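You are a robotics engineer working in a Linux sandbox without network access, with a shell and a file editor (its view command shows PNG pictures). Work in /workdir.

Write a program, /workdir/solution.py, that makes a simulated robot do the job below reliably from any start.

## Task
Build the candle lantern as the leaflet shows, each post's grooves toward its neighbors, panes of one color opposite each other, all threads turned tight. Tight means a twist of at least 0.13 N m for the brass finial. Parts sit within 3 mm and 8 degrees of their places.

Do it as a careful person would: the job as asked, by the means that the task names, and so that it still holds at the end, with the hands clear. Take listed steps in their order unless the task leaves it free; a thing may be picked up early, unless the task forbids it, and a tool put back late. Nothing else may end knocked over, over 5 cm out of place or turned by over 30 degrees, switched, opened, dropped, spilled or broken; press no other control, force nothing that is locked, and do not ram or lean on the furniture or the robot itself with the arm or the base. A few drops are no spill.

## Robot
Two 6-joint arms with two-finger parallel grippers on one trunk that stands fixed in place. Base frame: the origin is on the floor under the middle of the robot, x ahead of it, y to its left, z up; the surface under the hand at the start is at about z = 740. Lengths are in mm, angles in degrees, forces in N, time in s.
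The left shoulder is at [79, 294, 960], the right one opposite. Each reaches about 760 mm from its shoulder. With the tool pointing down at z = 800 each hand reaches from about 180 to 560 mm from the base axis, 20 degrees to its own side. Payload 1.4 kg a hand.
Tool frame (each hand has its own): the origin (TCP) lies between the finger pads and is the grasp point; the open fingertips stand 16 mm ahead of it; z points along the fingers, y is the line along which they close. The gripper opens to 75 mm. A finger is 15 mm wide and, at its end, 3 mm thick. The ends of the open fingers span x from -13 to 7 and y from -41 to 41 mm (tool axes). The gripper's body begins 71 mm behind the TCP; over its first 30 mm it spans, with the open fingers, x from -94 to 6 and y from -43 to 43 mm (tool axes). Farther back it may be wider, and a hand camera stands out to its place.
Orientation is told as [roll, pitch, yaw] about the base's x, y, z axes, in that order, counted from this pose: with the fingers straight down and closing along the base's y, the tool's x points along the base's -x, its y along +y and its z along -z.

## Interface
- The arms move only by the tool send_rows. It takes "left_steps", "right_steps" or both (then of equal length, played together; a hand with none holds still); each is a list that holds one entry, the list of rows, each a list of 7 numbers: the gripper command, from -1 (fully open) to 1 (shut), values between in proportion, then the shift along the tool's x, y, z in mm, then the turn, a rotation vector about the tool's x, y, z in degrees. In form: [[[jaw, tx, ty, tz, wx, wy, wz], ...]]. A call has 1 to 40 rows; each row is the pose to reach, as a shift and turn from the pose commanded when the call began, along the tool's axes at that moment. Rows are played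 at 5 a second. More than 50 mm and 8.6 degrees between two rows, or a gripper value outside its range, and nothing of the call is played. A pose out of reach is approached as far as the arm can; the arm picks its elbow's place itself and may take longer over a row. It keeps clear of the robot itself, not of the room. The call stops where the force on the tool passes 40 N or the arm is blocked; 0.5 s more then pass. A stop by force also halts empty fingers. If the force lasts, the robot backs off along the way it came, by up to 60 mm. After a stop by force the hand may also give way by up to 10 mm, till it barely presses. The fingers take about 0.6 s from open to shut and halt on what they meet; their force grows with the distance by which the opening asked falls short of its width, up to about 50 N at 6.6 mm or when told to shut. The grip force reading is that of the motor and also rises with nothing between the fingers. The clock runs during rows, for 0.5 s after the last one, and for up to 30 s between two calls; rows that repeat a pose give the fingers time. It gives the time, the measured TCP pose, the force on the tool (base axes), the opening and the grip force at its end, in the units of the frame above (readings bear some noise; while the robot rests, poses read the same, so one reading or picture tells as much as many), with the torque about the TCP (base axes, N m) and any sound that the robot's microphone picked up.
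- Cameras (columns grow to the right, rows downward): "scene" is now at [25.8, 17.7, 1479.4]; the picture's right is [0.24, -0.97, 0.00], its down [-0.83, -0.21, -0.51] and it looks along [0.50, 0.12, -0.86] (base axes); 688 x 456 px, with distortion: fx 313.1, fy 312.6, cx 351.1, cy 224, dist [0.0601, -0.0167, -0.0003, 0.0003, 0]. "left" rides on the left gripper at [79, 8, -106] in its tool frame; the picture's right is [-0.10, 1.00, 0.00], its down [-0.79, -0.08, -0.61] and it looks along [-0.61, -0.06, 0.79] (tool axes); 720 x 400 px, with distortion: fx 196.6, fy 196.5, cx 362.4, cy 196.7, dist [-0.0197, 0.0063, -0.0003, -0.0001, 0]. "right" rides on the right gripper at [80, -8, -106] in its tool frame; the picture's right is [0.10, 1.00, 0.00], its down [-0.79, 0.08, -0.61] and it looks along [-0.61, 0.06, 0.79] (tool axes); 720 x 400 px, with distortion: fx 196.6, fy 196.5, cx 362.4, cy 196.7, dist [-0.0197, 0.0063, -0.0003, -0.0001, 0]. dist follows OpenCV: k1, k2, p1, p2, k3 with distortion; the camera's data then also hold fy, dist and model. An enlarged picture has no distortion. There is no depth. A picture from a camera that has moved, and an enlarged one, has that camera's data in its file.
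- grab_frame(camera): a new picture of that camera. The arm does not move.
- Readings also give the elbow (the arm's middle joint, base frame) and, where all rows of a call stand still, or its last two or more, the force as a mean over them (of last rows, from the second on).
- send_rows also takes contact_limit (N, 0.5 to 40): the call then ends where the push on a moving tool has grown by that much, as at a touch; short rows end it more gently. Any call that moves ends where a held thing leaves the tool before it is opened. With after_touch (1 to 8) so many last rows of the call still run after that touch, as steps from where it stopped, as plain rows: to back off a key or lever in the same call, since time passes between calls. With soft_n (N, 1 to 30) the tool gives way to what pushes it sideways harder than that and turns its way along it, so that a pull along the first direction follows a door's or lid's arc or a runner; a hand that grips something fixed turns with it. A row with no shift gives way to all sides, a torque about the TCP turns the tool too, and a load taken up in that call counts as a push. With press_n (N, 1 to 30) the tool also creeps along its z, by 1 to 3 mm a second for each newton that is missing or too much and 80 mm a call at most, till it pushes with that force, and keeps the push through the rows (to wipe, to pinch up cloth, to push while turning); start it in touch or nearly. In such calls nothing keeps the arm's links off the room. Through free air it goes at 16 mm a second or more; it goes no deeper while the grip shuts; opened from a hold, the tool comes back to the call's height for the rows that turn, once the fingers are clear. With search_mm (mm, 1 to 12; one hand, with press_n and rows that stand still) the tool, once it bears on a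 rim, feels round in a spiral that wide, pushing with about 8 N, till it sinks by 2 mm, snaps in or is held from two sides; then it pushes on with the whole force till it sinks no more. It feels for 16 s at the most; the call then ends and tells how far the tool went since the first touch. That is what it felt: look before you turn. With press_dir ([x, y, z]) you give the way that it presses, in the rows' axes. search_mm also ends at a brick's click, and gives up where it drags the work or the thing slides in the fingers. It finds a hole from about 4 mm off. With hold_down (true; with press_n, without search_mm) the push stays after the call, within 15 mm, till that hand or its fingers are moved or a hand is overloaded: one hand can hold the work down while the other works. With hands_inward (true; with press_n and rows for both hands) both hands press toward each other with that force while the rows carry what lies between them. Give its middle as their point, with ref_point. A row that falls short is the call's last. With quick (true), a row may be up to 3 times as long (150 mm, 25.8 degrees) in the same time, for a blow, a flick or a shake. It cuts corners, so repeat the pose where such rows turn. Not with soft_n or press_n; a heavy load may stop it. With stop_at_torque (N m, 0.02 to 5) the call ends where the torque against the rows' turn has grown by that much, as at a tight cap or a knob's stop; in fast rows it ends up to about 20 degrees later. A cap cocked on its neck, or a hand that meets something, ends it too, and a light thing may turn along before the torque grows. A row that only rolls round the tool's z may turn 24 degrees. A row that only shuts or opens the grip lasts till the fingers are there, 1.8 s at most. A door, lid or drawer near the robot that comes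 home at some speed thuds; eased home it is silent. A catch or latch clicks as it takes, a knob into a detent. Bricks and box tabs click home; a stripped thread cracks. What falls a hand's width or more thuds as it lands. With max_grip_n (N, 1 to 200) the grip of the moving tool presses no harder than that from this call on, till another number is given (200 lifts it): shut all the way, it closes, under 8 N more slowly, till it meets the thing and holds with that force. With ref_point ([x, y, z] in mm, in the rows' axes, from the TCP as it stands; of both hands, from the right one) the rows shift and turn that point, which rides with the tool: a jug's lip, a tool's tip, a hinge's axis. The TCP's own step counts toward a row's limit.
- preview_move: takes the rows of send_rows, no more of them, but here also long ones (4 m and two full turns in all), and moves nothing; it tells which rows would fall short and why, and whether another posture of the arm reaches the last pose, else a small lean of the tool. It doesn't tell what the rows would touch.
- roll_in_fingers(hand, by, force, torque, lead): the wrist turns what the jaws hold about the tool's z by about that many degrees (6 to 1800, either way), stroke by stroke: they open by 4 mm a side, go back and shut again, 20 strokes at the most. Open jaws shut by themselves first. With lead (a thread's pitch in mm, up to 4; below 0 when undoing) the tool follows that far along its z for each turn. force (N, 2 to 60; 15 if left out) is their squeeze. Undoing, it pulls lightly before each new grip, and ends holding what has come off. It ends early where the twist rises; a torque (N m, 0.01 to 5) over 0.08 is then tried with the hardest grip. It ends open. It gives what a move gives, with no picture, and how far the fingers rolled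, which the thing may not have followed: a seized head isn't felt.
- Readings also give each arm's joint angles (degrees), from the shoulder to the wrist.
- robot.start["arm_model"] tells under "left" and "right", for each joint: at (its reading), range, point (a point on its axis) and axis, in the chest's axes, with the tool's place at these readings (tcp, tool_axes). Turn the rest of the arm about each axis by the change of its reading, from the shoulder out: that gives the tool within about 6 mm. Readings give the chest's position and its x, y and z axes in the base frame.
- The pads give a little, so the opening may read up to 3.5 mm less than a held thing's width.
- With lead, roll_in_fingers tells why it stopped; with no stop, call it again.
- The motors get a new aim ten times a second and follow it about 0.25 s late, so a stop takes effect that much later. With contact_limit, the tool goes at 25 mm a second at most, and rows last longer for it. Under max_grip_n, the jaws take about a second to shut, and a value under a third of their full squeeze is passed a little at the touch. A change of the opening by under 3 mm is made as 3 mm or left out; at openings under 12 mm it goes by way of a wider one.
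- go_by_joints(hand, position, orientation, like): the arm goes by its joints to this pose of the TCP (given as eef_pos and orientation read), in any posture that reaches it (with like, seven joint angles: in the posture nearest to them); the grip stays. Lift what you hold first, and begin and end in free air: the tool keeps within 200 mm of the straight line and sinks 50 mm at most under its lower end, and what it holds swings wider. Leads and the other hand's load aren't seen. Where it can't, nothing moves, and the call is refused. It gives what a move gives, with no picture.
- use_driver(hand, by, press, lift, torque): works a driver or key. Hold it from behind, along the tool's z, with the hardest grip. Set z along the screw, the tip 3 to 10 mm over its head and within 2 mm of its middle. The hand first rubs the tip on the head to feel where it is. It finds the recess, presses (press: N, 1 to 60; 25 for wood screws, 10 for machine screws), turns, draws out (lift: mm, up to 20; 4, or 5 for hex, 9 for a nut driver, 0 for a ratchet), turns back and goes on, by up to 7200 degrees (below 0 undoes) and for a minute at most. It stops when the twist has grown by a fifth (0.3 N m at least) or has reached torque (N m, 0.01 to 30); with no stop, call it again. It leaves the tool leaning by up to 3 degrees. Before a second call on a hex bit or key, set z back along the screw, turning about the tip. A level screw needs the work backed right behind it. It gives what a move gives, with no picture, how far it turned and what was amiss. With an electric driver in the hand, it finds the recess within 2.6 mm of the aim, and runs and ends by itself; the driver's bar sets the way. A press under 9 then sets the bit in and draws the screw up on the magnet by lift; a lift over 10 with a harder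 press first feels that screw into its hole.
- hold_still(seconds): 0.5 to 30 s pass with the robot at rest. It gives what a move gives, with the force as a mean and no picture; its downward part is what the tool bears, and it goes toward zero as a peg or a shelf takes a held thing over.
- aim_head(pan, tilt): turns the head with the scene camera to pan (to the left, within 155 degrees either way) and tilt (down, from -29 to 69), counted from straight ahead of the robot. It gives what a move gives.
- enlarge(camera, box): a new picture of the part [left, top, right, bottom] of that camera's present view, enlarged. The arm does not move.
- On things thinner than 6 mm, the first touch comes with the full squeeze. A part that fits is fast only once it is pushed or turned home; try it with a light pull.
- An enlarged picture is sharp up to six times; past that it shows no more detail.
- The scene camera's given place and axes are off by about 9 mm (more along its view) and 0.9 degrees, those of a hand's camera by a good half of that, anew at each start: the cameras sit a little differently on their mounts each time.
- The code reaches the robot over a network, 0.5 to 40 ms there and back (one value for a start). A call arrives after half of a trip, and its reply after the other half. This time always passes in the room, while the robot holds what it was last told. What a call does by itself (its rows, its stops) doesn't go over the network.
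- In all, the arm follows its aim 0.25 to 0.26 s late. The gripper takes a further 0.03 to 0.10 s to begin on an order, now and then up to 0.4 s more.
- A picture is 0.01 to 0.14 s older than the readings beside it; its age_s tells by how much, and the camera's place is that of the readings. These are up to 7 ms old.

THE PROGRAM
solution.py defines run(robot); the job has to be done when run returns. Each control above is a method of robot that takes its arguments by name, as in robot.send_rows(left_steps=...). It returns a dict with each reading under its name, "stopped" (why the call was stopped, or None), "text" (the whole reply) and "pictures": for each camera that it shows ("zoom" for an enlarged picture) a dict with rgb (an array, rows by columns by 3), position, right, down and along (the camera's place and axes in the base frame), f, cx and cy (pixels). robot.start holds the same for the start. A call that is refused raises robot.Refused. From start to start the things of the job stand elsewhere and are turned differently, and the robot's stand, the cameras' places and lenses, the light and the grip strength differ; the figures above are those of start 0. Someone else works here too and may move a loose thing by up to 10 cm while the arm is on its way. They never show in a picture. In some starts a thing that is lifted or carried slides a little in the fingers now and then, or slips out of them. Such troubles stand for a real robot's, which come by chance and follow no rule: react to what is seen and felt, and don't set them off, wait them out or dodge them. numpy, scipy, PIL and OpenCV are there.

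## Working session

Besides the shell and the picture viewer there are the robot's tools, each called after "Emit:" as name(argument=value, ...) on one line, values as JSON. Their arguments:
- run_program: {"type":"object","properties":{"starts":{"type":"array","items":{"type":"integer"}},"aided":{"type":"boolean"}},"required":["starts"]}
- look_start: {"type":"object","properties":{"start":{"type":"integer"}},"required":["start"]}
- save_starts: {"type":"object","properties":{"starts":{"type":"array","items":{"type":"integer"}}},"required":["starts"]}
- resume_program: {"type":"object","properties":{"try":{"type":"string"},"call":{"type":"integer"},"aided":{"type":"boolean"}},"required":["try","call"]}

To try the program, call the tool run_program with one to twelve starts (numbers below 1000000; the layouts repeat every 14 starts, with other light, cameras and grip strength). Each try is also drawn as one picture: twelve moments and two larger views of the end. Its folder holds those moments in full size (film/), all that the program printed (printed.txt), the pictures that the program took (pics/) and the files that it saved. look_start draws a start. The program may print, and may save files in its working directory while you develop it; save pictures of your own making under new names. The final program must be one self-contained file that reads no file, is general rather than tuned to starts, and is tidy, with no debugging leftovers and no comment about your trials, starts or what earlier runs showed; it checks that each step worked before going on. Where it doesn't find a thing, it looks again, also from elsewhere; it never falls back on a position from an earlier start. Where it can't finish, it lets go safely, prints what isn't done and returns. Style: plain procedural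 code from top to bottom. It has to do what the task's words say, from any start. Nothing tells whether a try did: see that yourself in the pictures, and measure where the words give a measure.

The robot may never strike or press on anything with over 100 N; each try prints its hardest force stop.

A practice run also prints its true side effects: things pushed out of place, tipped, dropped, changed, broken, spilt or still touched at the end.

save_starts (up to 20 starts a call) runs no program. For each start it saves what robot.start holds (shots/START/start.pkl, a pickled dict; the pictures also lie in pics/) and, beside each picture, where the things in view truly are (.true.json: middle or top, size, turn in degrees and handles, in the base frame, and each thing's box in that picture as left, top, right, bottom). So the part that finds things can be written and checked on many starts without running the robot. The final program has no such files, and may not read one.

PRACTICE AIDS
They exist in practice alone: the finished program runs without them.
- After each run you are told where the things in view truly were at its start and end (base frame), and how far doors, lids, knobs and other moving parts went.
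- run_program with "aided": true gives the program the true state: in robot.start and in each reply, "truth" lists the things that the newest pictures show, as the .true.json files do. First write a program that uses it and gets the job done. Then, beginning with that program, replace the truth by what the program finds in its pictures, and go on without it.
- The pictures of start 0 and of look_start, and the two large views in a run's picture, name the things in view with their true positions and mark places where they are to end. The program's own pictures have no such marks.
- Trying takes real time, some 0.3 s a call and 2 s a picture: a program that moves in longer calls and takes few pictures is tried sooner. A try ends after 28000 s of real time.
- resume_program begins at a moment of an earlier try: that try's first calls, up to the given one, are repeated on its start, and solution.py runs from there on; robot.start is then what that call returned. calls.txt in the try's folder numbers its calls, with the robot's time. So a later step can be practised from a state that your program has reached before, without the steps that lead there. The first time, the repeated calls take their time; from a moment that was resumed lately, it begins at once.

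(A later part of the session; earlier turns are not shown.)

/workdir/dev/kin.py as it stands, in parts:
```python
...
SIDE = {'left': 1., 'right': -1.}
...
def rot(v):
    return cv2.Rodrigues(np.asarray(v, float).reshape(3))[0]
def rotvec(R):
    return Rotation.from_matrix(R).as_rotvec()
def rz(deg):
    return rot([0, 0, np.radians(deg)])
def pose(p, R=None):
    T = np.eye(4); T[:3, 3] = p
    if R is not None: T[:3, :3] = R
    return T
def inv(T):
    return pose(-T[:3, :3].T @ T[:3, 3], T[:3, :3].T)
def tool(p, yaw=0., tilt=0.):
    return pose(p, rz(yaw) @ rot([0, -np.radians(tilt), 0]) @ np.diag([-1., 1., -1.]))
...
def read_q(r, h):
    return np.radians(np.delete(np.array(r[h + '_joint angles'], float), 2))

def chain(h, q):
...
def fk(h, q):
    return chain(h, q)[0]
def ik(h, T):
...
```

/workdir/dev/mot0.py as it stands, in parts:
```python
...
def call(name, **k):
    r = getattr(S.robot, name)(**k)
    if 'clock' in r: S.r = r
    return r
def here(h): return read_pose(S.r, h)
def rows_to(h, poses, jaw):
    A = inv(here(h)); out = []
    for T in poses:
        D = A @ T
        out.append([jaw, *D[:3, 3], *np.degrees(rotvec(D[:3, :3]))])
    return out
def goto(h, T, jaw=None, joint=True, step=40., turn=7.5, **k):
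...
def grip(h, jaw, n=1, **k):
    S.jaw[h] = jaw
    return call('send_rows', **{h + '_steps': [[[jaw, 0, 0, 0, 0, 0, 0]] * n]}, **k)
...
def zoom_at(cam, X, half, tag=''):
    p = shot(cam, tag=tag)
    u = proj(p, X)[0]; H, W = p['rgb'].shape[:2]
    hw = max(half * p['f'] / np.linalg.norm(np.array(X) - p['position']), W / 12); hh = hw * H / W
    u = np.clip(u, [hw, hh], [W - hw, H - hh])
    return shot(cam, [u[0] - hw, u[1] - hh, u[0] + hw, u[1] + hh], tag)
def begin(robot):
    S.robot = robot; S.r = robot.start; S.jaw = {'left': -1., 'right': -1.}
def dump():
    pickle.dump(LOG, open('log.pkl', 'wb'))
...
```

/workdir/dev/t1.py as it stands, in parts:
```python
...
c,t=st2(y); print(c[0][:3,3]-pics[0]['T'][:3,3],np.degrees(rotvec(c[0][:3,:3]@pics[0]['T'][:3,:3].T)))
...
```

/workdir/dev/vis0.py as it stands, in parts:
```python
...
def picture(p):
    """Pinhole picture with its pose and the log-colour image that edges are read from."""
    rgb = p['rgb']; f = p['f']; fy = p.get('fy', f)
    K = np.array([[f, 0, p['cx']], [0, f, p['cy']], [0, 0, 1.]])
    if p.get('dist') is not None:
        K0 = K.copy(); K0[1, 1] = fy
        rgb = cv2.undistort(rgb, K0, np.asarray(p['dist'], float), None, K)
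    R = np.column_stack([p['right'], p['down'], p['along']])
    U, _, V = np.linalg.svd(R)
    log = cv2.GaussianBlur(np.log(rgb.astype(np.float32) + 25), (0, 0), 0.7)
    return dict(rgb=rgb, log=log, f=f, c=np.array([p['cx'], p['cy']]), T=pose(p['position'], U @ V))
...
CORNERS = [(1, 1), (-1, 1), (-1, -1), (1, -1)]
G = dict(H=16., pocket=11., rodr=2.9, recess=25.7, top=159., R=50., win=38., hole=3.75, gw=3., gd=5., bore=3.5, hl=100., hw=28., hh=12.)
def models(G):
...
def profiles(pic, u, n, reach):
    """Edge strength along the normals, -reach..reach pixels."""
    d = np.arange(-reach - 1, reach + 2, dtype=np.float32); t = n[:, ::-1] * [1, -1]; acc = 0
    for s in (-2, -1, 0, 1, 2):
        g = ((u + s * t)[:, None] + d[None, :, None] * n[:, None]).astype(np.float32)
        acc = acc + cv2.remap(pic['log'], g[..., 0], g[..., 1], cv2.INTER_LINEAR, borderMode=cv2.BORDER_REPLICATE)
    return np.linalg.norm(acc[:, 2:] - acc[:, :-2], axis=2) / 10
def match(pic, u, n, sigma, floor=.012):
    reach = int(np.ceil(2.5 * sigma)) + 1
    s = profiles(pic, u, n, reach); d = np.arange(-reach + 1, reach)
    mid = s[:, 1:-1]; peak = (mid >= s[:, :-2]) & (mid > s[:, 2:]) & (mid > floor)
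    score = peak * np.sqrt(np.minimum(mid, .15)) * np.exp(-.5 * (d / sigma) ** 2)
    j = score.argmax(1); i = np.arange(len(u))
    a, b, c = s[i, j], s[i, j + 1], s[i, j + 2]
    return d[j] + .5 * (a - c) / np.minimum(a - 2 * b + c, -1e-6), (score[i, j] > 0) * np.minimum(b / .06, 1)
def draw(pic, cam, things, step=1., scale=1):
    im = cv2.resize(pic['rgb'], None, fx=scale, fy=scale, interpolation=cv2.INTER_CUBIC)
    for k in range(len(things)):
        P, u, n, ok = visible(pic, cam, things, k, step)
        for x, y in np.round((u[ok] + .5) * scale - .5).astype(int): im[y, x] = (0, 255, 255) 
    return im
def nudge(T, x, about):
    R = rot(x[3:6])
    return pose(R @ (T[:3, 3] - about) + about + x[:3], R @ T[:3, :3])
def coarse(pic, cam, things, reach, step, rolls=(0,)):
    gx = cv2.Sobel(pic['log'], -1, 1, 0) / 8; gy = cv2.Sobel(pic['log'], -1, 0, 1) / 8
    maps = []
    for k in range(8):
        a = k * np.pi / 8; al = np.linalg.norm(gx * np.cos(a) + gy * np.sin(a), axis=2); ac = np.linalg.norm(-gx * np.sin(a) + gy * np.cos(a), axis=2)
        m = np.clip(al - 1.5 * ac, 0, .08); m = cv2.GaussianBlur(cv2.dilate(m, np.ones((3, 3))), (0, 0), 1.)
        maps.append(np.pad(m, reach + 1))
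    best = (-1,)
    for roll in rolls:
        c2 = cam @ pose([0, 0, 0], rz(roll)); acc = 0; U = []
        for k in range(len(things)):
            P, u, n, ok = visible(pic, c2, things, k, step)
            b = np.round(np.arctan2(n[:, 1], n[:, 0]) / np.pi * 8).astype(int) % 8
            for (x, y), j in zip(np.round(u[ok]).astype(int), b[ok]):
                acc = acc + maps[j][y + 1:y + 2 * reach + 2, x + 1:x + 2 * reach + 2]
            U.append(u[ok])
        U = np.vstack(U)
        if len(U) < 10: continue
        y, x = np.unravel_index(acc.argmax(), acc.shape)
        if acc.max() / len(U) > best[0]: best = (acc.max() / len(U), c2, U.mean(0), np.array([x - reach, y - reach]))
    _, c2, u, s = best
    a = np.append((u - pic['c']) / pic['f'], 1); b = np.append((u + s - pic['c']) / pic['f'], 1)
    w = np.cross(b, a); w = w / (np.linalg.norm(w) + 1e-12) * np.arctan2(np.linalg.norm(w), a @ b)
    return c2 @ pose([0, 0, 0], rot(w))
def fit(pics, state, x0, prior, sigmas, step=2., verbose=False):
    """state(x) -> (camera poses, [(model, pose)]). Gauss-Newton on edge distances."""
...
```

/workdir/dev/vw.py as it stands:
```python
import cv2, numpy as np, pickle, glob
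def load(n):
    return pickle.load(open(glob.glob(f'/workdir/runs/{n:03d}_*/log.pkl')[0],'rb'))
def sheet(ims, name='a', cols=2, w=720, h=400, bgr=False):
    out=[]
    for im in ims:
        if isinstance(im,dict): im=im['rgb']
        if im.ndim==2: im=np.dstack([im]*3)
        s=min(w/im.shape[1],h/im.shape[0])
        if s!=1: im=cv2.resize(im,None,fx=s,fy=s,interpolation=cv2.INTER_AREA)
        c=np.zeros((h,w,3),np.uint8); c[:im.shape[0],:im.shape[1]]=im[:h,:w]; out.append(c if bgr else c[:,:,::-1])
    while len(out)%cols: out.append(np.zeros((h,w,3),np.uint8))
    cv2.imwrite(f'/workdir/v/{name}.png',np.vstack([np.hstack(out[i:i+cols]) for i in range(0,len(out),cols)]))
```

```bash
cd /workdir/dev; sed -i "s#def load(n):#def load(n,s='*'):#; s#{n:03d}_\*/log#{n:03d}_start{s}/log#" vw.py
python3 - <<'E'
s=open('vis0.py').read()
s=s.replace("np.log(rgb.astype(np.float32) + 25)","rgb.astype(np.float32)")
s=s.replace("    return np.linalg.norm(acc[:, 2:] - acc[:, :-2], axis=2) / 10","    level = cv2.blur(acc.mean(2), (9, 1), borderType=cv2.BORDER_REPLICATE)[:, 1:-1] / 5 + 25\n    return np.linalg.norm(acc[:, 2:] - acc[:, :-2], axis=2) / 10, level")
s=s.replace("s = profiles(pic, u, n, reach); d","s, level = profiles(pic, u, n, reach); d")
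s=s.replace("mid = s[:, 1:-1]; peak = (mid >= s[:, :-2]) & (mid > s[:, 2:]) & (mid > floor)","mid = s[:, 1:-1]; peak = (mid >= s[:, :-2]) & (mid > s[:, 2:]); mid = mid / level[:, 1:-1]; peak &= mid > floor")
s=s.replace("np.minimum(b / .06, 1)","np.minimum(mid[i, j] / .06, 1)")
s=s.replace("gx = cv2.Sobel(pic['log'], -1, 1, 0) / 8; gy = cv2.Sobel(pic['log'], -1, 0, 1) / 8","lg = np.log(pic['log'] + 25); gx = cv2.Sobel(lg, -1, 1, 0) / 8; gy = cv2.Sobel(lg, -1, 0, 1) / 8")
s=s.replace("G = dict(H=16., pocket=11., rodr=2.9, recess=25.7, top=159., R=50., win=38., hole=3.75, gw=3., gd=5., bore=3.5, hl=100., hw=28., hh=12.)","G = dict(H=18., pocket=10.8, rodr=2.5, recess=26., top=159., R=50., win=38., hole=3.5, gw=3., gd=5., bore=3., hl=100., hw=28., hh=12.)")
open('vis0.py','w').write(s)
E
python3 t1.py | tail -3
cat > t2.py <<'E'
from vis0 import *; from vw import *
import sys
np.set_printoptions(precision=2,suppress=True,linewidth=160)
M=models(G); S=int(sys.argv[1]); N=int(sys.argv[2])
L=load(N,S)
import json
tr=json.load(open(f'/workdir/shots/{S}/pics/000_scene.true.json'))['things']
g=lambda n:[t for t in tr if n in t['name']]
b,f=g('base')[0],g('frame')[0]; hc=np.mean([t['centre'] for t in g('grooved')],0); hy=g('grooved')[0]['yaw']
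def scene(x):
    H=pose([hc[0]+x[3],hc[1]+x[4],740],rz(hy+x[5]))
    return [(M['base'],pose(b['centre'][:2]+[740],rz(b['yaw']+x[6]))),(M['frame'],pose([f['centre'][0]+x[0],f['centre'][1]+x[1],740],rz(f['yaw']+x[2]))),(M['holder'],H)]+[(M['post'],H@pose([a,0,12])) for a in (-75,-25,25,75)]
pics=[picture(p) for p in L if p['cam']=='scene' and p['box']]
cam=coarse(pics[1],pics[1]['T'],scene(np.zeros(7))[1:2],60,3.,(-1,0,1))
st=lambda x:([nudge(cam,x[:6],cam[:3,3])]*3,scene(x[6:]))
x,q,sd=fit(pics,st,np.zeros(13),[10]*3+[.02]*3+[.4,.4,.4]*2+[.4],[16,12,8,6,4,3,2,2]); print(q,x)
th=scene(x[6:]); out=[]; ims=[]
for p in L:
    if p['cam']=='scene': continue
    pic=picture(p); pic['rgb']=pic['rgb']; best=None
    try:
        c=coarse(pic,pic['T'],th,35,4.,(-6,-4,-2,0,2,4,6))
        y,q,sd=fit([pic],lambda y:([nudge(c,y,c[:3,3])],th),np.zeros(6),[15]*3+[.05]*3,[5,4,3,3,2,2,1.5,1.2],step=3.)
    except Exception as e: print('x'); continue
    c=nudge(c,y,c[:3,3]); out.append(dict(h=p['cam'],tag=p['tag'],r=p['r'],read=pic['T'],true=c,q=q,sd=sd))
    ims.append(draw(pic,c,th,3))
pickle.dump(out,open(f'cal{S}.pkl','wb'))
sheet(ims[:6],'a')
for o in out[:18]: print(o['h'],o['tag'],round(o['q'],2),o['true'][:3,3]-o['read'][:3,3],np.degrees(rotvec(o['read'][:3,:3].T@o['true'][:3,:3])),o['sd'][:3].max().round(2))
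E
python3 t2.py 5 5 & python3 t2.py 3 5 >/dev/null; wait
```

```text
{'H': (np.float64(18.87), np.float64(0.23)), 'pocket': (np.float64(10.83), np.float64(0.09)), 'rodr': (np.float64(2.27), np.float64(0.04)), 'recess': (np.float64(26.14), np.float64(0.16)), 'top': (np.float64(158.89), np.float64(0.39)), 'R': (np.float64(50.11), np.float64(0.04)), 'win': (np.float64(38.11), np.float64(0.06)), 'hole': (np.float64(3.54), np.float64(0.14)), 'gw': (np.float64(3.13), np.float64(0.09)), 'gd': (np.float64(5.04), np.float64(0.2)), 'bore': (np.float64(2.89), np.float64(0.15)), 'hl': (np.float64(99.73), np.float64(0.16)), 'hw': (np.float64(27.55), np.float64(0.15)), 'hh': (np.float64(10.66), np.float64(0.22))}
[ 9.23 -2.51 -0.95  0.    0.01 -0.    0.21  0.06 -0.34  0.06 -0.17 -0.23 -0.07]
[ 9.23 -2.51 -0.95] [ 0.14 -0.49 -0.16]
0.9019111213446926 [10.2  -3.45 -0.67  0.    0.01 -0.    0.17 -0.11 -0.25 -0.11 -0.24 -0.17 -0.04]
left far 0.92 [-7.48 -2.44 -0.22] [-1.73 -4.69 -4.67] 0.75
left far 0.38 [0.69 1.36 3.21] [-8.61  6.48  9.58] 1.23
left far 0.91 [-32.57  -4.05 -23.44] [-5.28  2.82  6.07] 0.64
left far 0.61 [ -3.72  -8.78 -12.2 ] [-2.97 -3.72 -3.76] 1.97
left far 0.81 [-12.42 -18.24   0.64] [-3.65 -2.3  -5.09] 1.02
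left small 0.82 [-12.91 -19.02   0.21] [-3.6  -2.39 -4.95] 1.0
left small 0.8 [-12.94 -18.21   0.84] [-3.68 -2.39 -5.07] 1.01
left small 0.8 [-11.58 -18.09   0.17] [-3.65 -2.19 -5.06] 1.02
left small 0.8 [-11.65 -17.68  -0.11] [-3.64 -2.16 -5.08] 1.02
left small 0.81 [-12.27 -18.44  -0.22] [-3.68 -2.23 -5.03] 1.02
left small 0.8 [-11.33 -17.89  -0.17] [-3.6  -2.13 -5.05] 1.0
left far 0.88 [-14.85 -18.92  -5.36] [-6.43  1.1   1.82] 0.94
left far 0.88 [ -9.85 -16.33   1.47] [-3.23 -2.55 -5.49] 1.5
left far 0.84 [-13.51 -13.69 -10.26] [-6.58  1.98  2.42] 1.15
left far 0.81 [-11.    -7.56   0.57] [-1.14 -5.05 -4.69] 0.66
left far 0.86 [-12.27 -17.54  -6.31] [-5.98 -1.86 -2.3 ] 0.98
left small 0.86 [-13.52 -18.09  -6.61] [-6.04 -2.07 -2.14] 0.99
left small 0.86 [-12.09 -16.92  -6.29] [-6.09 -1.9  -2.35] 0.99
```

```bash
cd /workdir/dev; cat > t3.py <<'E'
from vis0 import *
from scipy.optimize import least_squares
np.set_printoptions(precision=2,suppress=True,linewidth=170)
import sys
for S in (5,3):
  D=pickle.load(open(f'cal{S}.pkl','rb'))
  for h in SIDE:
    O=[o for o in D if o['h']==h and o['q']>.7 and o['sd'][:3].max()<2.1]
    far=[o for o in O if o['tag']=='far']
    for o in O:
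        o['qr']=read_q(o['r'],h); o['mount']=inv(fk(h,o['qr']))@o['read']
    def grav(q):
        T,P,A=chain(h,q)
        com=[(P[1]+P[2])/2,(P[2]+P[3])/2,(P[3]+P[4])/2,P[4]+30*T[:3,2],P[4]+80*T[:3,2]+8*T[:3,0]]; m=[1.4,1.,.45,.4,.7]
        return np.array([sum(np.cross((c-P[j])/1e3,[0,0,-9.81*mm])@A[j] for c,mm in list(zip(com,m))[max(j-1,0):]) for j in range(6)])
    def res(x,O,mode):
        out=[]
        for o in O:
            g=grav(o['qr']); dq=x[:6].copy()
            if mode>0: dq+=x[12:18]*g
            if mode>1: dq+=x[18:24]*np.tanh(g/.03)
            T=fk(h,o['qr']+np.radians(dq))@o['mount']@pose(x[6:9],rot(np.radians(x[9:12])))
            out.append(np.r_[T[:3,3]-o['true'][:3,3],np.degrees(rotvec(T[:3,:3]@o['true'][:3,:3].T))*4])
        return np.array(out)
    for mode in (0,1,2):
        pr=np.r_[[3]*6,[4]*3,[.5]*3,[3]*6,[2]*6]
        s=least_squares(lambda x:np.r_[res(x,far,mode).ravel(),x/pr],np.zeros(24),loss='soft_l1'); x=s.x; r=res(x,far,mode)
        print(S,h,len(far),mode,'rms',np.sqrt((r**2).mean(0))/[1,1,1,4,4,4],'off',x[:6],'mount',x[6:12],'\n      comp',x[12:18],'back',x[18:])
    if S==5 and h=='left':
        for o in far:
            Tt=o['true']@inv(o['mount']@pose(x[6:9],rot(np.radians(x[9:12]))))
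            print(np.degrees(o['qr']).round(0),np.degrees(ik(h,Tt)-o['qr']),grav(o['qr']))
E
python3 t3.py
```

```text
5 left 23 0 rms [5.35 6.05 6.73 0.29 0.58 0.14] off [  2.03  -5.06  10.85 -12.51  -0.03   1.75] mount [ -3.69  15.96 -10.32  -0.05   0.38   0.46] 
      comp [0. 0. 0. 0. 0. 0.] back [0. 0. 0. 0. 0. 0.]
5 left 23 1 rms [5.44 6.14 5.92 0.38 0.74 0.13] off [  2.12  -6.52  10.6  -11.15   0.05   1.84] mount [-3.33 11.88 -6.86 -0.28  0.34  0.39] 
      comp [ 0.    0.17 -0.19  0.24  1.32  0.03] back [0. 0. 0. 0. 0. 0.]
5 left 23 2 rms [5.38 6.15 5.92 0.35 0.75 0.13] off [  2.11  -5.02   8.43 -11.24   0.07   1.84] mount [-3.38 12.34 -6.96 -0.43  0.33  0.38] 
      comp [ 0.    0.16 -0.06  0.31  0.49  0.01] back [ 0.   -1.4   1.61  0.05  0.27  0.22]
[ 12.  27.  76.  75. 100.  79.] [  0.78  -6.48  12.3  -12.94  -0.71   0.49] [ 0.    8.91  5.12  0.05 -0.06 -0.  ]
[ 14.  25.  70.  63.  70. -44.] [  1.6  -12.06  24.41 -20.59   0.67   1.13] [0.   9.17 5.57 0.55 0.17 0.  ]
[ 55.  46.  37.  81. 116.  56.] [  1.96  -6.95  15.01 -14.13  -0.19   1.66] [ 0.   11.17  5.14  0.42 -0.25 -0.  ]
[ 44.  20.  71.  71.  86. -13.] [  3.05  -4.05   8.31 -10.64   0.76   2.58] [0.   8.32 5.41 0.46 0.04 0.  ]
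[ 45.   2.  93.  72. 115.  62.] [ 2.81 -3.98  6.72 -8.62  0.04  2.76] [ 0.    5.71  5.36  0.34 -0.24 -0.  ]
[ 29.   4. 104.  63.  87. -21.] [  2.73  -4.73   8.18 -10.24   0.24   2.4 ] [0.   5.92 5.26 0.2  0.01 0.  ]
[33. 34. 64. 82. 97. 86.] [  2.14  -6.91  13.67 -13.93  -0.28   1.93] [ 0.    9.72  5.05  0.01 -0.03  0.  ]
[49. 30. 66. 71. 97. 29.] [  2.42  -4.1    9.17 -11.27  -0.09   2.26] [ 0.    9.57  5.34  0.32 -0.06  0.  ]
[ 18.  35.  52.  80.  84. -23.] [  1.09  -8.1   15.83 -14.16  -0.01   0.9 ] [0.   9.98 5.17 0.32 0.04 0.  ]
[ 39.  20.  70.  74. 110.  50.] [  2.1   -4.92   9.32 -10.63  -0.15   1.74] [ 0.    8.26  5.34  0.42 -0.18 -0.  ]
[ 45.  21.  82.  70.  75. -65.] [  3.63  -3.66   7.99 -11.49   1.2    3.53] [ 0.    8.25  5.24  0.16  0.12 -0.  ]
[14. 15. 83. 68. 99. 34.] [  0.75  -5.89  10.   -10.89  -0.72   0.33] [ 0.    7.51  5.39  0.34 -0.08 -0.  ]
[ 14.  10.  96.  65. 107.  63.] [  0.45  -5.56   9.13 -10.63  -0.92  -0.11] [ 0.    6.75  5.29  0.22 -0.15 -0.  ]
[39. 44. 36. 74. 99. 19.] [  1.84  -8.41  15.55 -15.2    0.02   1.4 ] [ 0.   11.17  5.3   0.65 -0.08  0.  ]
[ 19.  -3. 106.  66. 103.  49.] [ 1.2  -5.63  8.97 -9.12 -0.58  0.9 ] [ 0.    4.9   5.35  0.28 -0.1  -0.  ]
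[17. 11. 97. 68. 90.  2.] [  1.22  -5.57   9.56 -10.69  -0.58   0.95] [ 0.    6.69  5.14  0.08 -0.    0.  ]
[ 47.  25.  74.  80. 120.  88.] [  2.19  -4.56   9.26 -10.9   -0.46   1.94] [ 0.    8.59  5.09  0.03 -0.29 -0.  ]
[48. 37. 61. 74. 93. 17.] [  2.48  -4.59  10.62 -12.38  -0.12   2.36] [ 0.   10.24  5.21  0.17 -0.01  0.  ]
[ 50.  39.  57.  68. 104.  43.] [  1.97  -4.26   9.96 -11.86  -0.19   1.83] [ 0.   10.76  5.41  0.38 -0.13  0.  ]
[ 12.  25.  75.  80.  64. -91.] [  1.84  -6.25  11.65 -12.69   0.52   1.63] [0.   8.62 5.06 0.   0.25 0.  ]
[ 48.  31.  64.  79. 102.  66.] [  2.47  -4.98  10.61 -12.1   -0.4    2.36] [ 0.    9.54  5.16  0.14 -0.09 -0.  ]
[ 27.   5.  95.  79.  87. -62.] [ 2.47 -5.03  8.3  -9.76  0.16  2.24] [ 0.    5.82  5.08  0.02 -0.02  0.  ]
[38. 26. 69. 72. 89. -1.] [  2.12  -5.02  10.09 -11.5    0.07   1.87] [ 0.    9.05  5.34  0.33  0.01 -0.  ]
5 right 17 0 rms [0.96 1.94 1.67 0.29 0.25 0.21] off [ 0.47 -0.81  1.34 -1.56  0.55  2.76] mount [ 2.22 -1.62 12.2  -0.59 -0.16 -0.13] 
      comp [0. 0. 0. 0. 0. 0.] back [0. 0. 0. 0. 0. 0.]
5 right 17 1 rms [0.95 1.94 1.45 0.31 0.24 0.21] off [ 0.46 -1.25  0.76 -1.37  0.49  2.75] mount [ 2.23 -1.82 12.9  -0.75 -0.22 -0.17] 
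      comp [ 0.    0.05  0.08  0.16  1.34 -0.03] back [0. 0. 0. 0. 0. 0.]
5 right 17 2 rms [0.96 1.99 1.39 0.29 0.24 0.21] off [ 0.46 -0.88  0.67 -1.42  0.51  2.75] mount [ 2.23 -1.94 13.1  -0.79 -0.22 -0.18] 
      comp [-0.    0.05  0.04  0.07  0.58 -0.03] back [-0.   -0.38  0.29  0.16  0.14 -0.38]
3 left 22 0 rms [0.78 0.84 0.72 0.15 0.1  0.17] off [-0.65  0.24  0.03  0.66 -1.12 -1.96] mount [-0.17  1.8  -6.38 -0.02 -0.26 -0.12] 
      comp [0. 0. 0. 0. 0. 0.] back [0. 0. 0. 0. 0. 0.]
3 left 22 1 rms [0.71 0.82 0.69 0.16 0.08 0.15] off [-0.65  0.21 -0.38  0.71 -1.13 -1.96] mount [-0.15  1.55 -5.84 -0.19 -0.24 -0.1 ] 
      comp [0.   0.01 0.06 0.38 0.97 0.02] back [0. 0. 0. 0. 0. 0.]
3 left 22 2 rms [0.71 0.82 0.67 0.16 0.07 0.15] off [-0.65  0.16 -0.33  0.64 -1.1  -1.95] mount [-0.15  1.58 -5.73 -0.26 -0.25 -0.11] 
      comp [0.   0.01 0.08 0.31 0.52 0.02] back [ 0.    0.07 -0.14  0.15  0.15  0.32]
3 right 25 0 rms [0.73 0.91 0.99 0.17 0.13 0.17] off [-0.01  0.06  0.21 -0.23 -0.22 -0.04] mount [ 1.64 -0.66  0.96  0.13 -0.05 -0.12] 
      comp [0. 0. 0. 0. 0. 0.] back [0. 0. 0. 0. 0. 0.]
3 right 25 1 rms [0.72 0.92 0.94 0.17 0.11 0.17] off [-0.   -0.13  0.38 -0.17 -0.24 -0.04] mount [ 1.57 -0.72  1.3   0.01 -0.07 -0.13] 
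      comp [ 0.    0.02 -0.04  0.14  0.96  0.01] back [0. 0. 0. 0. 0. 0.]
3 right 25 2 rms [0.72 0.92 0.94 0.16 0.11 0.17] off [-0.   -0.08  0.29 -0.1  -0.24 -0.04] mount [ 1.56 -0.7   1.31  0.   -0.07 -0.13] 
      comp [ 0.    0.02 -0.04  0.17  0.84  0.01] back [ 0.   -0.04  0.13 -0.08  0.03  0.13]
```

```bash
cd /workdir/dev; cat > t4.py <<'E'
from vis0 import *
from scipy.optimize import least_squares
np.set_printoptions(precision=2,suppress=True,linewidth=190)
for S in (5,3):
  D=pickle.load(open(f'cal{S}.pkl','rb'))
  for h in SIDE:
    far=[o for o in D if o['h']==h and o['q']>.7 and o['sd'][:3].max()<2.1 and o['tag']=='far']
    for o in far:
        o['qr']=read_q(o['r'],h); o['mount']=inv(fk(h,o['qr']))@o['read']
    # rotation only
    def rr(x):
        return np.array([np.degrees(rotvec((fk(h,o['qr']+np.radians(x[:6]))@o['mount'])[:3,:3]@rot(np.radians(x[6:9]))@o['true'][:3,:3].T)) for o in far])
    s=least_squares(lambda x:np.r_[rr(x).ravel()*5,x/np.r_[[3]*6,[.5]*3]],np.zeros(9),loss='soft_l1'); xr=s.x
    print(S,h,'rot only',xr,np.sqrt((rr(xr)**2).mean(0)))
    def rp(x):
        out=[]
        for o in far:
            T=fk(h,o['qr']+np.radians(x[:6])); R=fk(h,o['qr']+np.radians(xr[:6]))[:3,:3]
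            out.append(T[:3,3]+x[9:12]+R@(o['mount'][:3,3]+x[6:9])-o['true'][:3,3])
        return np.array(out)
    s=least_squares(lambda x:np.r_[rp(x).ravel(),x/np.r_[[3]*6,[5]*3,[5]*3]],np.zeros(12),loss='soft_l1'); x=s.x
    print('     pos',x,np.sqrt((rp(x)**2).mean(0)))
    if S==5 and h=='left':
        for o in far:
            Tt=o['true']@inv(o['mount']); T=fk(h,o['qr'])
            print(np.degrees(o['qr']).round(0),T[:3,3].round(0),Tt[:3,3]-T[:3,3],np.degrees(rotvec(Tt[:3,:3]@T[:3,:3].T)))
E
python3 t4.py
```

```text
5 left rot only [ 0.02 -2.31 -2.31 -2.31 -0.28 -0.26  0.01  0.05  0.05] [0.29 0.45 0.14]
     pos [ -0.21  -0.21   0.2   -6.7   -0.17   0.59  -3.88  -2.39   0.11 -28.93  -1.47  -0.22] [4.93 1.29 5.21]
[ 12.  27.  76.  75. 100.  79.] [440. 206. 954.] [ 3.24 -5.28  3.25] [-1.64 -6.63 -0.36]
[ 14.  25.  70.  63.  70. -44.] [ 483.  170. 1000.] [-26.04  -6.01 -11.25] [-2.03 -8.27 -0.24]
[ 55.  46.  37.  81. 116.  56.] [375. -75. 999.] [ -9.43 -23.67   8.64] [-5.54 -3.7  -0.44]
[ 44.  20.  71.  71.  86. -13.] [ 342.   27. 1021.] [ -9.68 -24.78   7.6 ] [-4.74 -4.84 -0.3 ]
[ 45.   2.  93.  72. 115.  62.] [ 309.  101. 1022.] [ -5.57 -21.28   8.51] [-5.02 -4.67 -0.23]
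[ 29.   4. 104.  63.  87. -21.] [316. 165. 960.] [ -4.7  -19.56   1.64] [-3.7  -6.26 -0.35]
[33. 34. 64. 82. 97. 86.] [396.  53. 964.] [ -1.25 -14.13   3.  ] [-3.86 -5.82 -0.25]
[49. 30. 66. 71. 97. 29.] [336. -15. 979.] [ -6.84 -24.77   5.11] [-5.15 -4.23 -0.23]
[ 18.  35.  52.  80.  84. -23.] [ 467.  168. 1007.] [ -1.96 -12.69   4.09] [-2.26 -6.59 -0.2 ]
[ 39.  20.  70.  74. 110.  50.] [ 383.   67. 1028.] [ -3.61 -20.6    9.15] [-4.41 -5.12 -0.46]
[ 45.  21.  82.  70.  75. -65.] [322.  29. 964.] [-13.07 -22.84   3.79] [-4.84 -4.94 -0.03]
[14. 15. 83. 68. 99. 34.] [411. 218. 998.] [ 2.88 -9.29  6.92] [-1.8  -6.72 -0.57]
[ 14.  10.  96.  65. 107.  63.] [388. 230. 965.] [ 3.5  -6.52  6.51] [-1.94 -6.55 -0.65]
[39. 44. 36. 74. 99. 19.] [ 456.   -7. 1015.] [ -3.67 -23.54  21.8 ] [-5.6  -6.5  -0.46]
[ 19.  -3. 106.  66. 103.  49.] [324. 214. 985.] [-1.58 -8.33  1.  ] [-2.09 -5.56 -0.41]
[17. 11. 97. 68. 90.  2.] [343. 213. 961.] [  0.98 -12.52  -0.56] [-2.39 -6.75 -0.39]
[ 47.  25.  74.  80. 120.  88.] [354.  48. 981.] [ -5.53 -20.63   4.12] [-5.11 -4.38 -0.37]
[48. 37. 61. 74. 93. 17.] [334. -18. 952.] [ -7.64 -25.27   0.85] [-5.15 -4.4  -0.19]
[ 50.  39.  57.  68. 104.  43.] [374. -49. 952.] [ -5.76 -23.6    6.9 ] [-5.17 -4.14 -0.23]
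[ 12.  25.  75.  80.  64. -91.] [428. 186. 972.] [-4.98 -9.41  2.97] [-1.64 -6.84 -0.27]
[ 48.  31.  64.  79. 102.  66.] [336.  -8. 975.] [ -5.02 -22.21   3.97] [-5.13 -4.33 -0.2 ]
[ 27.   5.  95.  79.  87. -62.] [324. 200. 998.] [ -6.24 -17.87   0.44] [-3.52 -6.07 -0.31]
[38. 26. 69. 72. 89. -1.] [376.  56. 992.] [ -4.55 -20.9    5.1 ] [-4.31 -5.38 -0.26]
5 right rot only [ 0.05 -0.36 -0.36 -0.36  0.57  2.29 -0.56 -0.09 -0.  ] [0.29 0.25 0.21]
     pos [-0.14  0.32  0.4  -1.69 -0.13  0.76 -7.51  3.86  7.72 -5.72 -1.14 -0.05] [1.06 1.18 1.34]
3 left rot only [-0.6   0.31  0.31  0.31 -1.14 -1.92 -0.02 -0.23 -0.11] [0.15 0.1  0.17]
     pos [-0.79  0.36 -0.11  0.94 -2.03 -0.46  1.88  1.02 -7.8   1.4   1.19 -1.64] [0.65 0.65 0.7 ]
3 right rot only [-0.34  0.02  0.02  0.02 -0.23 -0.41  0.1  -0.02 -0.03] [0.17 0.13 0.17]
     pos [-0.56  0.15  0.36 -0.79 -1.6   0.16  0.32  1.25  1.62 -1.55 -1.08  1.4 ] [0.7  0.68 0.91]
```

```bash
cd /workdir/dev; python3 - <<'E'
s=open('t3.py').read()
s=s.replace("T=fk(h,o['qr']+np.radians(dq))@","T=pose(x[24:27])@fk(h,o['qr']+np.radians(dq))@")
s=s.replace("[3]*6,[2]*6]","[1]*6,[.5]*6,[20]*3]").replace("np.zeros(24),loss='soft_l1'","np.zeros(27),loss='soft_l1'")
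s=s.replace("    for mode in (0,1,2):","    for mode in (0,0,1,2):")
s=s.replace("        print(S,h,len(far)","        e=np.linalg.norm(r,axis=1); far=[o for o,a in zip(far,e) if a<6]; r=r[e<6]\n        d=pickle.load(open(f'../shots/{S}/start.pkl','rb')); q0=read_q(d,h); e0=x[24:27]+fk(h,q0+np.radians(x[:6]+(mode>0)*x[12:18]*grav(q0)+(mode>1)*x[18:24]*np.tanh(grav(q0)/.03)))[:3,3]-fk(h,q0)[:3,3]\n        print(S,h,len(far)")
s=s.replace("'back',x[18:])","'back',x[18:24],'shift',x[24:],'at start',e0)")
s=s[:s.index("    if S==5 and h")]
open('t3.py','w').write(s)
E
python3 t3.py
```

```text
5 left 21 0 rms [0.8  0.74 0.87 0.13 0.22 0.14] off [-0.27 -0.3   0.17 -6.81 -0.32 -0.44] mount [-2.5   2.87  2.91  0.   -0.07  0.07] 
      comp [-0.  0.  0.  0. -0. -0.] back [ 0.  0. -0.  0.  0.  0.] shift [-29.4   -1.15  -0.6 ] at start [-1.69 -5.28 -3.51]
5 left 21 0 rms [0.83 0.7  0.87 0.13 0.22 0.14] off [-0.25 -0.24 -0.44 -6.23 -0.28 -0.42] mount [-2.36  1.94  3.6   0.03 -0.08  0.05] 
      comp [-0.  0. -0.  0. -0.  0.] back [-0. -0.  0.  0.  0.  0.] shift [-29.39  -1.21  -1.77] at start [-1.38 -5.4  -2.26]
5 left 21 1 rms [0.79 0.72 0.86 0.11 0.23 0.14] off [-0.22 -0.67  0.01 -6.27 -0.27 -0.39] mount [-2.37  1.67  3.94 -0.04 -0.08  0.05] 
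      comp [ 0.    0.04 -0.06  0.24  0.52 -0.  ] back [ 0.  0. -0. -0.  0. -0.] shift [-28.85  -1.34  -1.49] at start [-1.38 -5.54 -1.68]
5 left 21 2 rms [0.79 0.72 0.86 0.11 0.23 0.13] off [-0.21 -0.64 -0.09 -6.28 -0.25 -0.38] mount [-2.36  1.63  4.08 -0.1  -0.08  0.05] 
      comp [ 0.    0.04 -0.03  0.28  0.28 -0.  ] back [ 0.   -0.02 -0.    0.01  0.1  -0.  ] shift [-28.86  -1.29  -1.29] at start [-1.28 -5.4  -1.61]
5 right 16 0 rms [0.68 0.53 0.98 0.13 0.17 0.2 ] off [ 0.    0.32  0.29 -1.69  0.58  2.31] mount [ 1.87  0.81 11.24 -0.55 -0.04 -0.04] 
      comp [ 0.  0.  0.  0.  0. -0.] back [ 0. -0.  0.  0. -0.  0.] shift [-6.65 -0.6   0.2 ] at start [-1.49 -2.58 -3.22]
5 right 16 0 rms [0.61 0.53 0.95 0.13 0.16 0.2 ] off [ 0.05  0.29  0.19 -1.6   0.51  2.38] mount [ 2.16  0.67 11.58 -0.52 -0.11 -0.1 ] 
      comp [-0.  0. -0. -0.  0.  0.] back [-0. -0.  0. -0. -0. -0.] shift [-6.32 -1.22 -0.21] at start [-1.   -2.78 -3.06]
5 right 16 1 rms [0.6  0.54 0.94 0.14 0.16 0.19] off [ 0.04  0.16  0.23 -1.54  0.5   2.37] mount [ 2.17  0.68 11.63 -0.54 -0.12 -0.11] 
      comp [ 0.    0.01 -0.01 -0.01  0.23 -0.  ] back [0. 0. 0. 0. 0. 0.] shift [-6.2  -1.1  -0.45] at start [-1.12 -2.53 -2.98]
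5 right 16 2 rms [0.61 0.55 0.91 0.13 0.14 0.19] off [ 0.04  0.18  0.23 -1.58  0.5   2.37] mount [ 2.14  0.34 12.02 -0.62 -0.14 -0.12] 
      comp [-0.    0.01 -0.01 -0.03  0.03 -0.  ] back [ 0.    0.01  0.01  0.12  0.1  -0.02] shift [-6.18 -1.09 -0.07] at start [-0.35 -2.59 -2.7 ]
3 left 22 0 rms [0.69 0.78 0.73 0.15 0.1  0.17] off [-0.56  0.16 -0.27  1.04 -1.13 -1.87] mount [-0.19  3.2  -7.26 -0.01 -0.23 -0.1 ] 
      comp [-0. -0.  0.  0. -0.  0.] back [-0.  0. -0. -0. -0. -0.] shift [ 0.79  0.36 -3.49] at start [-2.24  2.46 -2.06]
3 left 22 0 rms [0.69 0.78 0.73 0.15 0.1  0.17] off [-0.56  0.16 -0.27  1.04 -1.13 -1.87] mount [-0.19  3.2  -7.26 -0.01 -0.23 -0.1 ] 
      comp [-0. -0.  0.  0. -0.  0.] back [-0.  0. -0. -0. -0. -0.] shift [ 0.79  0.36 -3.49] at start [-2.24  2.46 -2.06]
3 left 22 1 rms [0.67 0.78 0.7  0.16 0.08 0.16] off [-0.55 -0.02 -0.56  0.98 -1.13 -1.87] mount [-0.19  2.76 -6.78 -0.13 -0.21 -0.09] 
      comp [0.   0.02 0.07 0.21 0.67 0.  ] back [-0.  0. -0. -0.  0. -0.] shift [ 1.01  0.28 -2.84] at start [-2.09  2.42 -1.38]
3 left 22 2 rms [0.67 0.78 0.69 0.15 0.07 0.15] off [-0.55  0.01 -0.61  0.9  -1.11 -1.86] mount [-0.19  2.73 -6.59 -0.21 -0.22 -0.09] 
      comp [0.   0.02 0.09 0.16 0.31 0.  ] back [ 0.    0.   -0.02  0.13  0.15  0.03] shift [ 0.97  0.29 -2.67] at start [-1.2   2.33 -1.51]
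3 right 25 0 rms [0.76 0.73 0.97 0.17 0.13 0.17] off [-0.24  0.3   0.24 -0.51 -0.21 -0.26] mount [ 1.53 -1.18  1.3   0.12  0.   -0.07] 
      comp [-0.  0. -0.  0.  0.  0.] back [-0.  0.  0.  0.  0.  0.] shift [-2.06  0.7   2.26] at start [-1.34 -0.29 -0.29]
3 right 25 0 rms [0.76 0.73 0.97 0.17 0.13 0.17] off [-0.24  0.3   0.24 -0.51 -0.21 -0.26] mount [ 1.53 -1.18  1.3   0.12  0.   -0.07] 
      comp [-0.  0. -0.  0.  0.  0.] back [-0.  0.  0.  0.  0.  0.] shift [-2.06  0.7   2.26] at start [-1.34 -0.29 -0.29]
3 right 25 1 rms [0.76 0.73 0.96 0.17 0.12 0.17] off [-0.23  0.23  0.47 -0.52 -0.22 -0.25] mount [ 1.54 -1.54  1.69  0.05 -0.01 -0.08] 
      comp [-0.    0.01 -0.04  0.17  0.55  0.  ] back [ 0. -0.  0.  0.  0. -0.] shift [-1.9   0.73  2.69] at start [-1.23 -0.11  0.13]
3 right 25 2 rms [0.76 0.73 0.96 0.16 0.12 0.17] off [-0.23  0.24  0.46 -0.54 -0.22 -0.25] mount [ 1.54 -1.6   1.8   0.02 -0.01 -0.08] 
      comp [-0.    0.01 -0.04  0.2   0.37  0.  ] back [-0.    0.01  0.01  0.03  0.05  0.01] shift [-1.91  0.74  2.78] at start [-1.01 -0.12  0.14]
```

```bash
cd /workdir/dev
cat > mot1.py <<'E'

CAL = {}
def true_of(h, Tr):
    c = CAL[h]; return pose(c[6:9]) @ fk(h, ik(h, Tr) + np.radians(c[:6]))
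def read_of(h, T):
    c = CAL[h]; q = ik(h, pose(-c[6:9]) @ T)
    return None if q is None else fk(h, q - np.radians(c[:6]))
def at(h): return true_of(h, here(h))
def go(h, T, **k): return goto(h, read_of(h, T), **k)
def line(h, T, step=10., turn=7.5, jaw=None, **k):
    if jaw is not None: S.jaw[h] = jaw
    A = at(h); w = rotvec(T[:3, :3] @ A[:3, :3].T); d = T[:3, 3] - A[:3, 3]
    n = int(np.ceil(max(np.linalg.norm(d) / step, np.degrees(np.linalg.norm(w)) / turn, 1)))
    P = [read_of(h, pose(A[:3, 3] + d * t, rot(w * t) @ A[:3, :3])) for t in np.arange(1, n + 1) / n]
    r = call('send_rows', **{h + '_steps': [rows_to(h, P, S.jaw[h])]}, **k)
    if r['stopped']: print('STOP', r['stopped'])
    return r
def settle(h, T, n=4, tol=.35):
    for i in range(n):
        e = np.linalg.norm(at(h)[:3, 3] - T[:3, 3])
        if e < tol: break
        line(h, T)
    return e
def jaw_for(w): return 1 - 2 * w / 75.
def rep(h, tag, name=None):
    r = S.r; A = at(h)
    extra = [l for l in r['text'].split('\n') if not l.startswith(('left_', 'right_', 'clock', 'chest', 'head', 'left j', 'right j'))]
    t = [(x['centre'], x['yaw'], x['tilt']) for x in r.get('truth', []) if name and name in x['name']]
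    print('%-10s t%.0f' % (tag, r['clock']), A[:3, 3].round(1), 'F', r[h + '_force'], 'M', r[h + '_ft_torque'], 'w', r[h + '_grip_width'], r[h + '_finger_force'], extra, t)
def tr(name, near=None):
    r = call('grab_frame', camera='scene')
    t = [x for x in r['truth'] if name in x['name']]
    if near is not None: t = sorted(t, key=lambda x: np.linalg.norm(np.subtract(x['centre'][:2], near[:2])))[:1]
    print('   truth', name, [(x['centre'], x['yaw'], x['tilt']) for x in t])
    return t
E
cat > e3.py <<'E'
def run(robot):
    begin(robot); np.set_printoptions(suppress=True)
    CAL['left'] = np.array([-0.56, 0.16, -0.27, 1.04, -1.13, -1.87, .79, .36, -3.49]); CAL['right'] = np.array([-.24, .3, .24, -.51, -.21, -.26, -2.06, .7, 2.26])
    h = 'left'
    go('right', tool([330, -330, 1000], 60, 30))
    go(h, tool([280, 67, 900], -45), jaw=jaw_for(40))
    line(h, tool([280, 67, 790], -45), step=25); settle(h, tool([280, 67, 790], -45)); rep(h, 'above')
    zoom_at(h, [280, 67, 755], 50, 'pre')
    line(h, tool([280, 67, 758], -45)); rep(h, 'down'); settle(h, tool([280, 67, 758], -45)); rep(h, 'down')
    zoom_at('scene', [280, 67, 755], 50, 'pre')
    grip(h, 1, max_grip_n=25); rep(h, 'grip'); grip(h, 1, 3); rep(h, 'grip')
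    line(h, tool([280, 67, 950], -45), step=25); rep(h, 'lift')
    zoom_at(h, at(h)[:3, 3], 40, 'held')
    X = np.array([449, 250.5, 0])
    go(h, tool(X + [0, 0, 945], 0)); line(h, tool(X + [0, 0, 922], 0)); settle(h, tool(X + [0, 0, 922], 0)); rep(h, 'over'); tr('finial', X)
    zoom_at(h, X + [0, 0, 905], 40, 'over')
    go('right', tool([360, 60, 930], 60, 50)); zoom_at('right', X + [0, 0, 920], 60, 'side')
    for z in (918, 916, 914, 912, 910):
        line(h, tool(X + [0, 0, z], 0)); rep(h, 'z%d' % z)
    tr('finial', X); tr('base'); zoom_at('right', X + [0, 0, 920], 60, 'side')
    for i in range(4):
        call('roll_in_fingers', hand=h, by=360, force=15, torque=.2, lead=.8); rep(h, 'roll'); tr('finial', X); tr('base')
        zoom_at('right', X + [0, 0, 920], 60, 'side')
    dump()
E
cat kin.py mot0.py mot1.py e3.py > ../solution.py
```

```text
(no output)
```

Emit:
run_program(starts=[3], aided=true)

```text
start 3: the program ran to its end; ended at 129 s after 62 calls; force stops 0; side effects: lantern finial is still touched; picture: runs/006_start3/film.png
truly, at the start (base frame, mm): lantern base middle [509.0, 213.0, 820.0], turned -77.0 degrees; grooved post middle [548.0, 8.0, 814.0], turned -88.0 degrees; grooved post middle [550.0, -42.0, 814.0], turned -88.0 degrees; grooved post middle [552.0, -92.0, 814.0], turned -88.0 degrees; grooved post middle [554.0, -142.0, 814.0], turned -88.0 degrees; candle cup middle [292.0, 303.0, 749.0], turned -80.0 degrees; pillar candle middle [336.0, 212.0, 774.0], turned 8.0 degrees; pink pane middle [466.0, 407.0, 808.0], turned -79.0 degrees; teal pane middle [554.0, 424.0, 808.0], turned -79.0 degrees; pink pane middle [515.0, 416.0, 808.0], turned -79.0 degrees; teal pane middle [603.0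, 434.0, 808.0], turned -79.0 degrees; top frame middle [415.0, -46.0, 745.0], turned -90.0 degrees; brass finial middle [297.0, -108.0, 752.0], turned 146.0 degrees; brass finial middle [622.0, -32.0, 752.0], turned 122.0 degrees; brass finial middle [280.0, 67.0, 752.0], turned -166.0 degrees; brass finial middle [459.0, -191.0, 752.0], turned -170.0 degrees
truly, at the end (base frame, mm): lantern base middle [506.0, 217.0, 820.0], turned -80.0 degrees; grooved post middle [548.0, 8.0, 814.0], turned -88.0 degrees; grooved post middle [550.0, -42.0, 814.0], turned -88.0 degrees; grooved post middle [552.0, -92.0, 814.0], turned -88.0 degrees; grooved post middle [554.0, -142.0, 814.0], turned -88.0 degrees; candle cup middle [292.0, 303.0, 749.0], turned -80.0 degrees; pillar candle middle [336.0, 212.0, 774.0], turned 8.0 degrees; pink pane middle [466.0, 407.0, 808.0], turned -79.0 degrees; teal pane middle [554.0, 424.0, 808.0], turned -79.0 degrees; pink pane middle [515.0, 416.0, 808.0], turned -79.0 degrees; teal pane middle [603.0, 434.0, 808.0], turned -79.0 degrees; top frame middle [415.0, -46.0, 745.0], turned -90.0 degrees; brass finial middle [297.0, -108.0, 752.0], turned 146.0 degrees; brass finial middle [622.0, -32.0, 752.0], turned 122.0 degrees; brass finial middle [449.0, 258.0, 905.0], turned 148.0 degrees; brass finial middle [459.0, -191.0, 752.0], turned -170.0 degrees
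above      t9 [280.   66.7 790.7] F [-0.8, 0.6, 0.1] M [-0.01, 0.04, -0.02] w 39.9 0.0 [] []
down       t10 [280.8  66.2 758.3] F [0.1, -0.9, 0.1] M [0.01, -0.02, 0.0] w 39.9 0.2 [] []
down       t13 [280.3  67.2 758.2] F [-0.3, -0.7, -0.1] M [0.02, 0.03, 0.0] w 39.9 0.1 [] []
grip       t15 [280.7  66.8 758.3] F [0.4, 0.3, 0.0] M [-0.05, 0.03, -0.02] w 20.1 21.2 [] []
grip       t16 [280.7  66.8 758.3] F [-0.7, -0.9, 0.2] M [0.02, 0.01, 0.01] w 20.1 21.6 [] []
lift       t18 [278.2  67.2 948.9] F [1.1, -0.2, -0.3] M [-0.02, -0.03, -0.01] w 20.1 21.2 [] []
over       t24 [447.8 251.1 921.3] F [-2.3, 0.2, -0.3] M [-0.03, 0.0, 0.02] w 20.1 21.5 [] []
   truth finial [([448.0, 248.0, 917.0], -119.0, 0)]
z918       t29 [448.7 249.7 919.3] F [-0.4, 0.4, 0.5] M [-0.01, 0.02, -0.02] w 20.1 21.5 [] []
z916       t29 [448.8 251.2 915.5] F [-0.1, -0.5, 0.7] M [0.03, 0.01, 0.04] w 20.1 21.9 [] []
z914       t30 [448.9 251.4 914.5] F [1.0, 1.0, 2.1] M [-0.02, -0.04, 0.03] w 20.1 21.4 [] []
z912       t31 [448.9 250.9 912.4] F [-1.7, 0.5, 0.7] M [-0.01, 0.02, -0.04] w 20.1 21.5 [] []
z910       t32 [448.7 251.7 911.2] F [1.3, 0.8, 4.7] M [0.0, 0.05, -0.04] w 20.1 20.9 [] []
   truth finial [([449.0, 251.0, 907.0], -116.0, 0)]
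   truth base [([509.0, 213.0, 820.0], -77.0, 0)]
roll       t59 [448.  254.4 914. ] F [0.8, -0.2, 0.5] M [-0.03, 0.0, 0.03] w 31.9 0.1 ['fingers rolled: 360.0', 'strokes: 4'] []
   truth finial [([449.0, 252.0, 906.0], -110.0, 0)]
   truth base [([509.0, 214.0, 820.0], -78.0, 0)]
roll       t89 [448.5 258.  917.5] F [-0.7, 0.0, 0.3] M [0.0, 0.02, -0.02] w 31.9 0.1 ['fingers rolled: 360.0', 'strokes: 4'] []
   truth finial [([449.0, 256.0, 906.0], -109.0, 0)]
   truth base [([508.0, 216.0, 820.0], -79.0, 0)]
roll       t110 [447.1 257.9 919.5] F [-2.3, 0.1, -0.2] M [-0.02, 0.0, 0.03] w 11.8 13.1 ['fingers rolled: 110.0', 'strokes: 2', 'stopped: the grip shut on nothing'] []
   truth finial [([449.0, 256.0, 905.0], 144.0, 0)]
   truth base [([508.0, 216.0, 820.0], -79.0, 0)]
roll       t128 [451.6 260.1 920.6] F [-1.4, -0.1, -1.5] M [0.03, -0.03, -0.01] w 19.8 0.5 ['fingers rolled: 360.0', 'strokes: 3'] []
   truth finial [([449.0, 258.0, 905.0], 148.0, 0)]
   truth base [([506.0, 217.0, 820.0], -80.0, 0)]
```

```bash
cd /workdir/dev; python3 -c "
from vw import *
L=[p for p in load(6) if p['box']]
print([p['tag'] for p in L])
sheet([L[i] for i in (0,1,2,3,4,5,6,9)],'a',cols=3,w=480,h=300)
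"
```

```text
['pre', 'pre', 'held', 'over', 'side', 'side', 'side', 'side', 'side', 'side']
```

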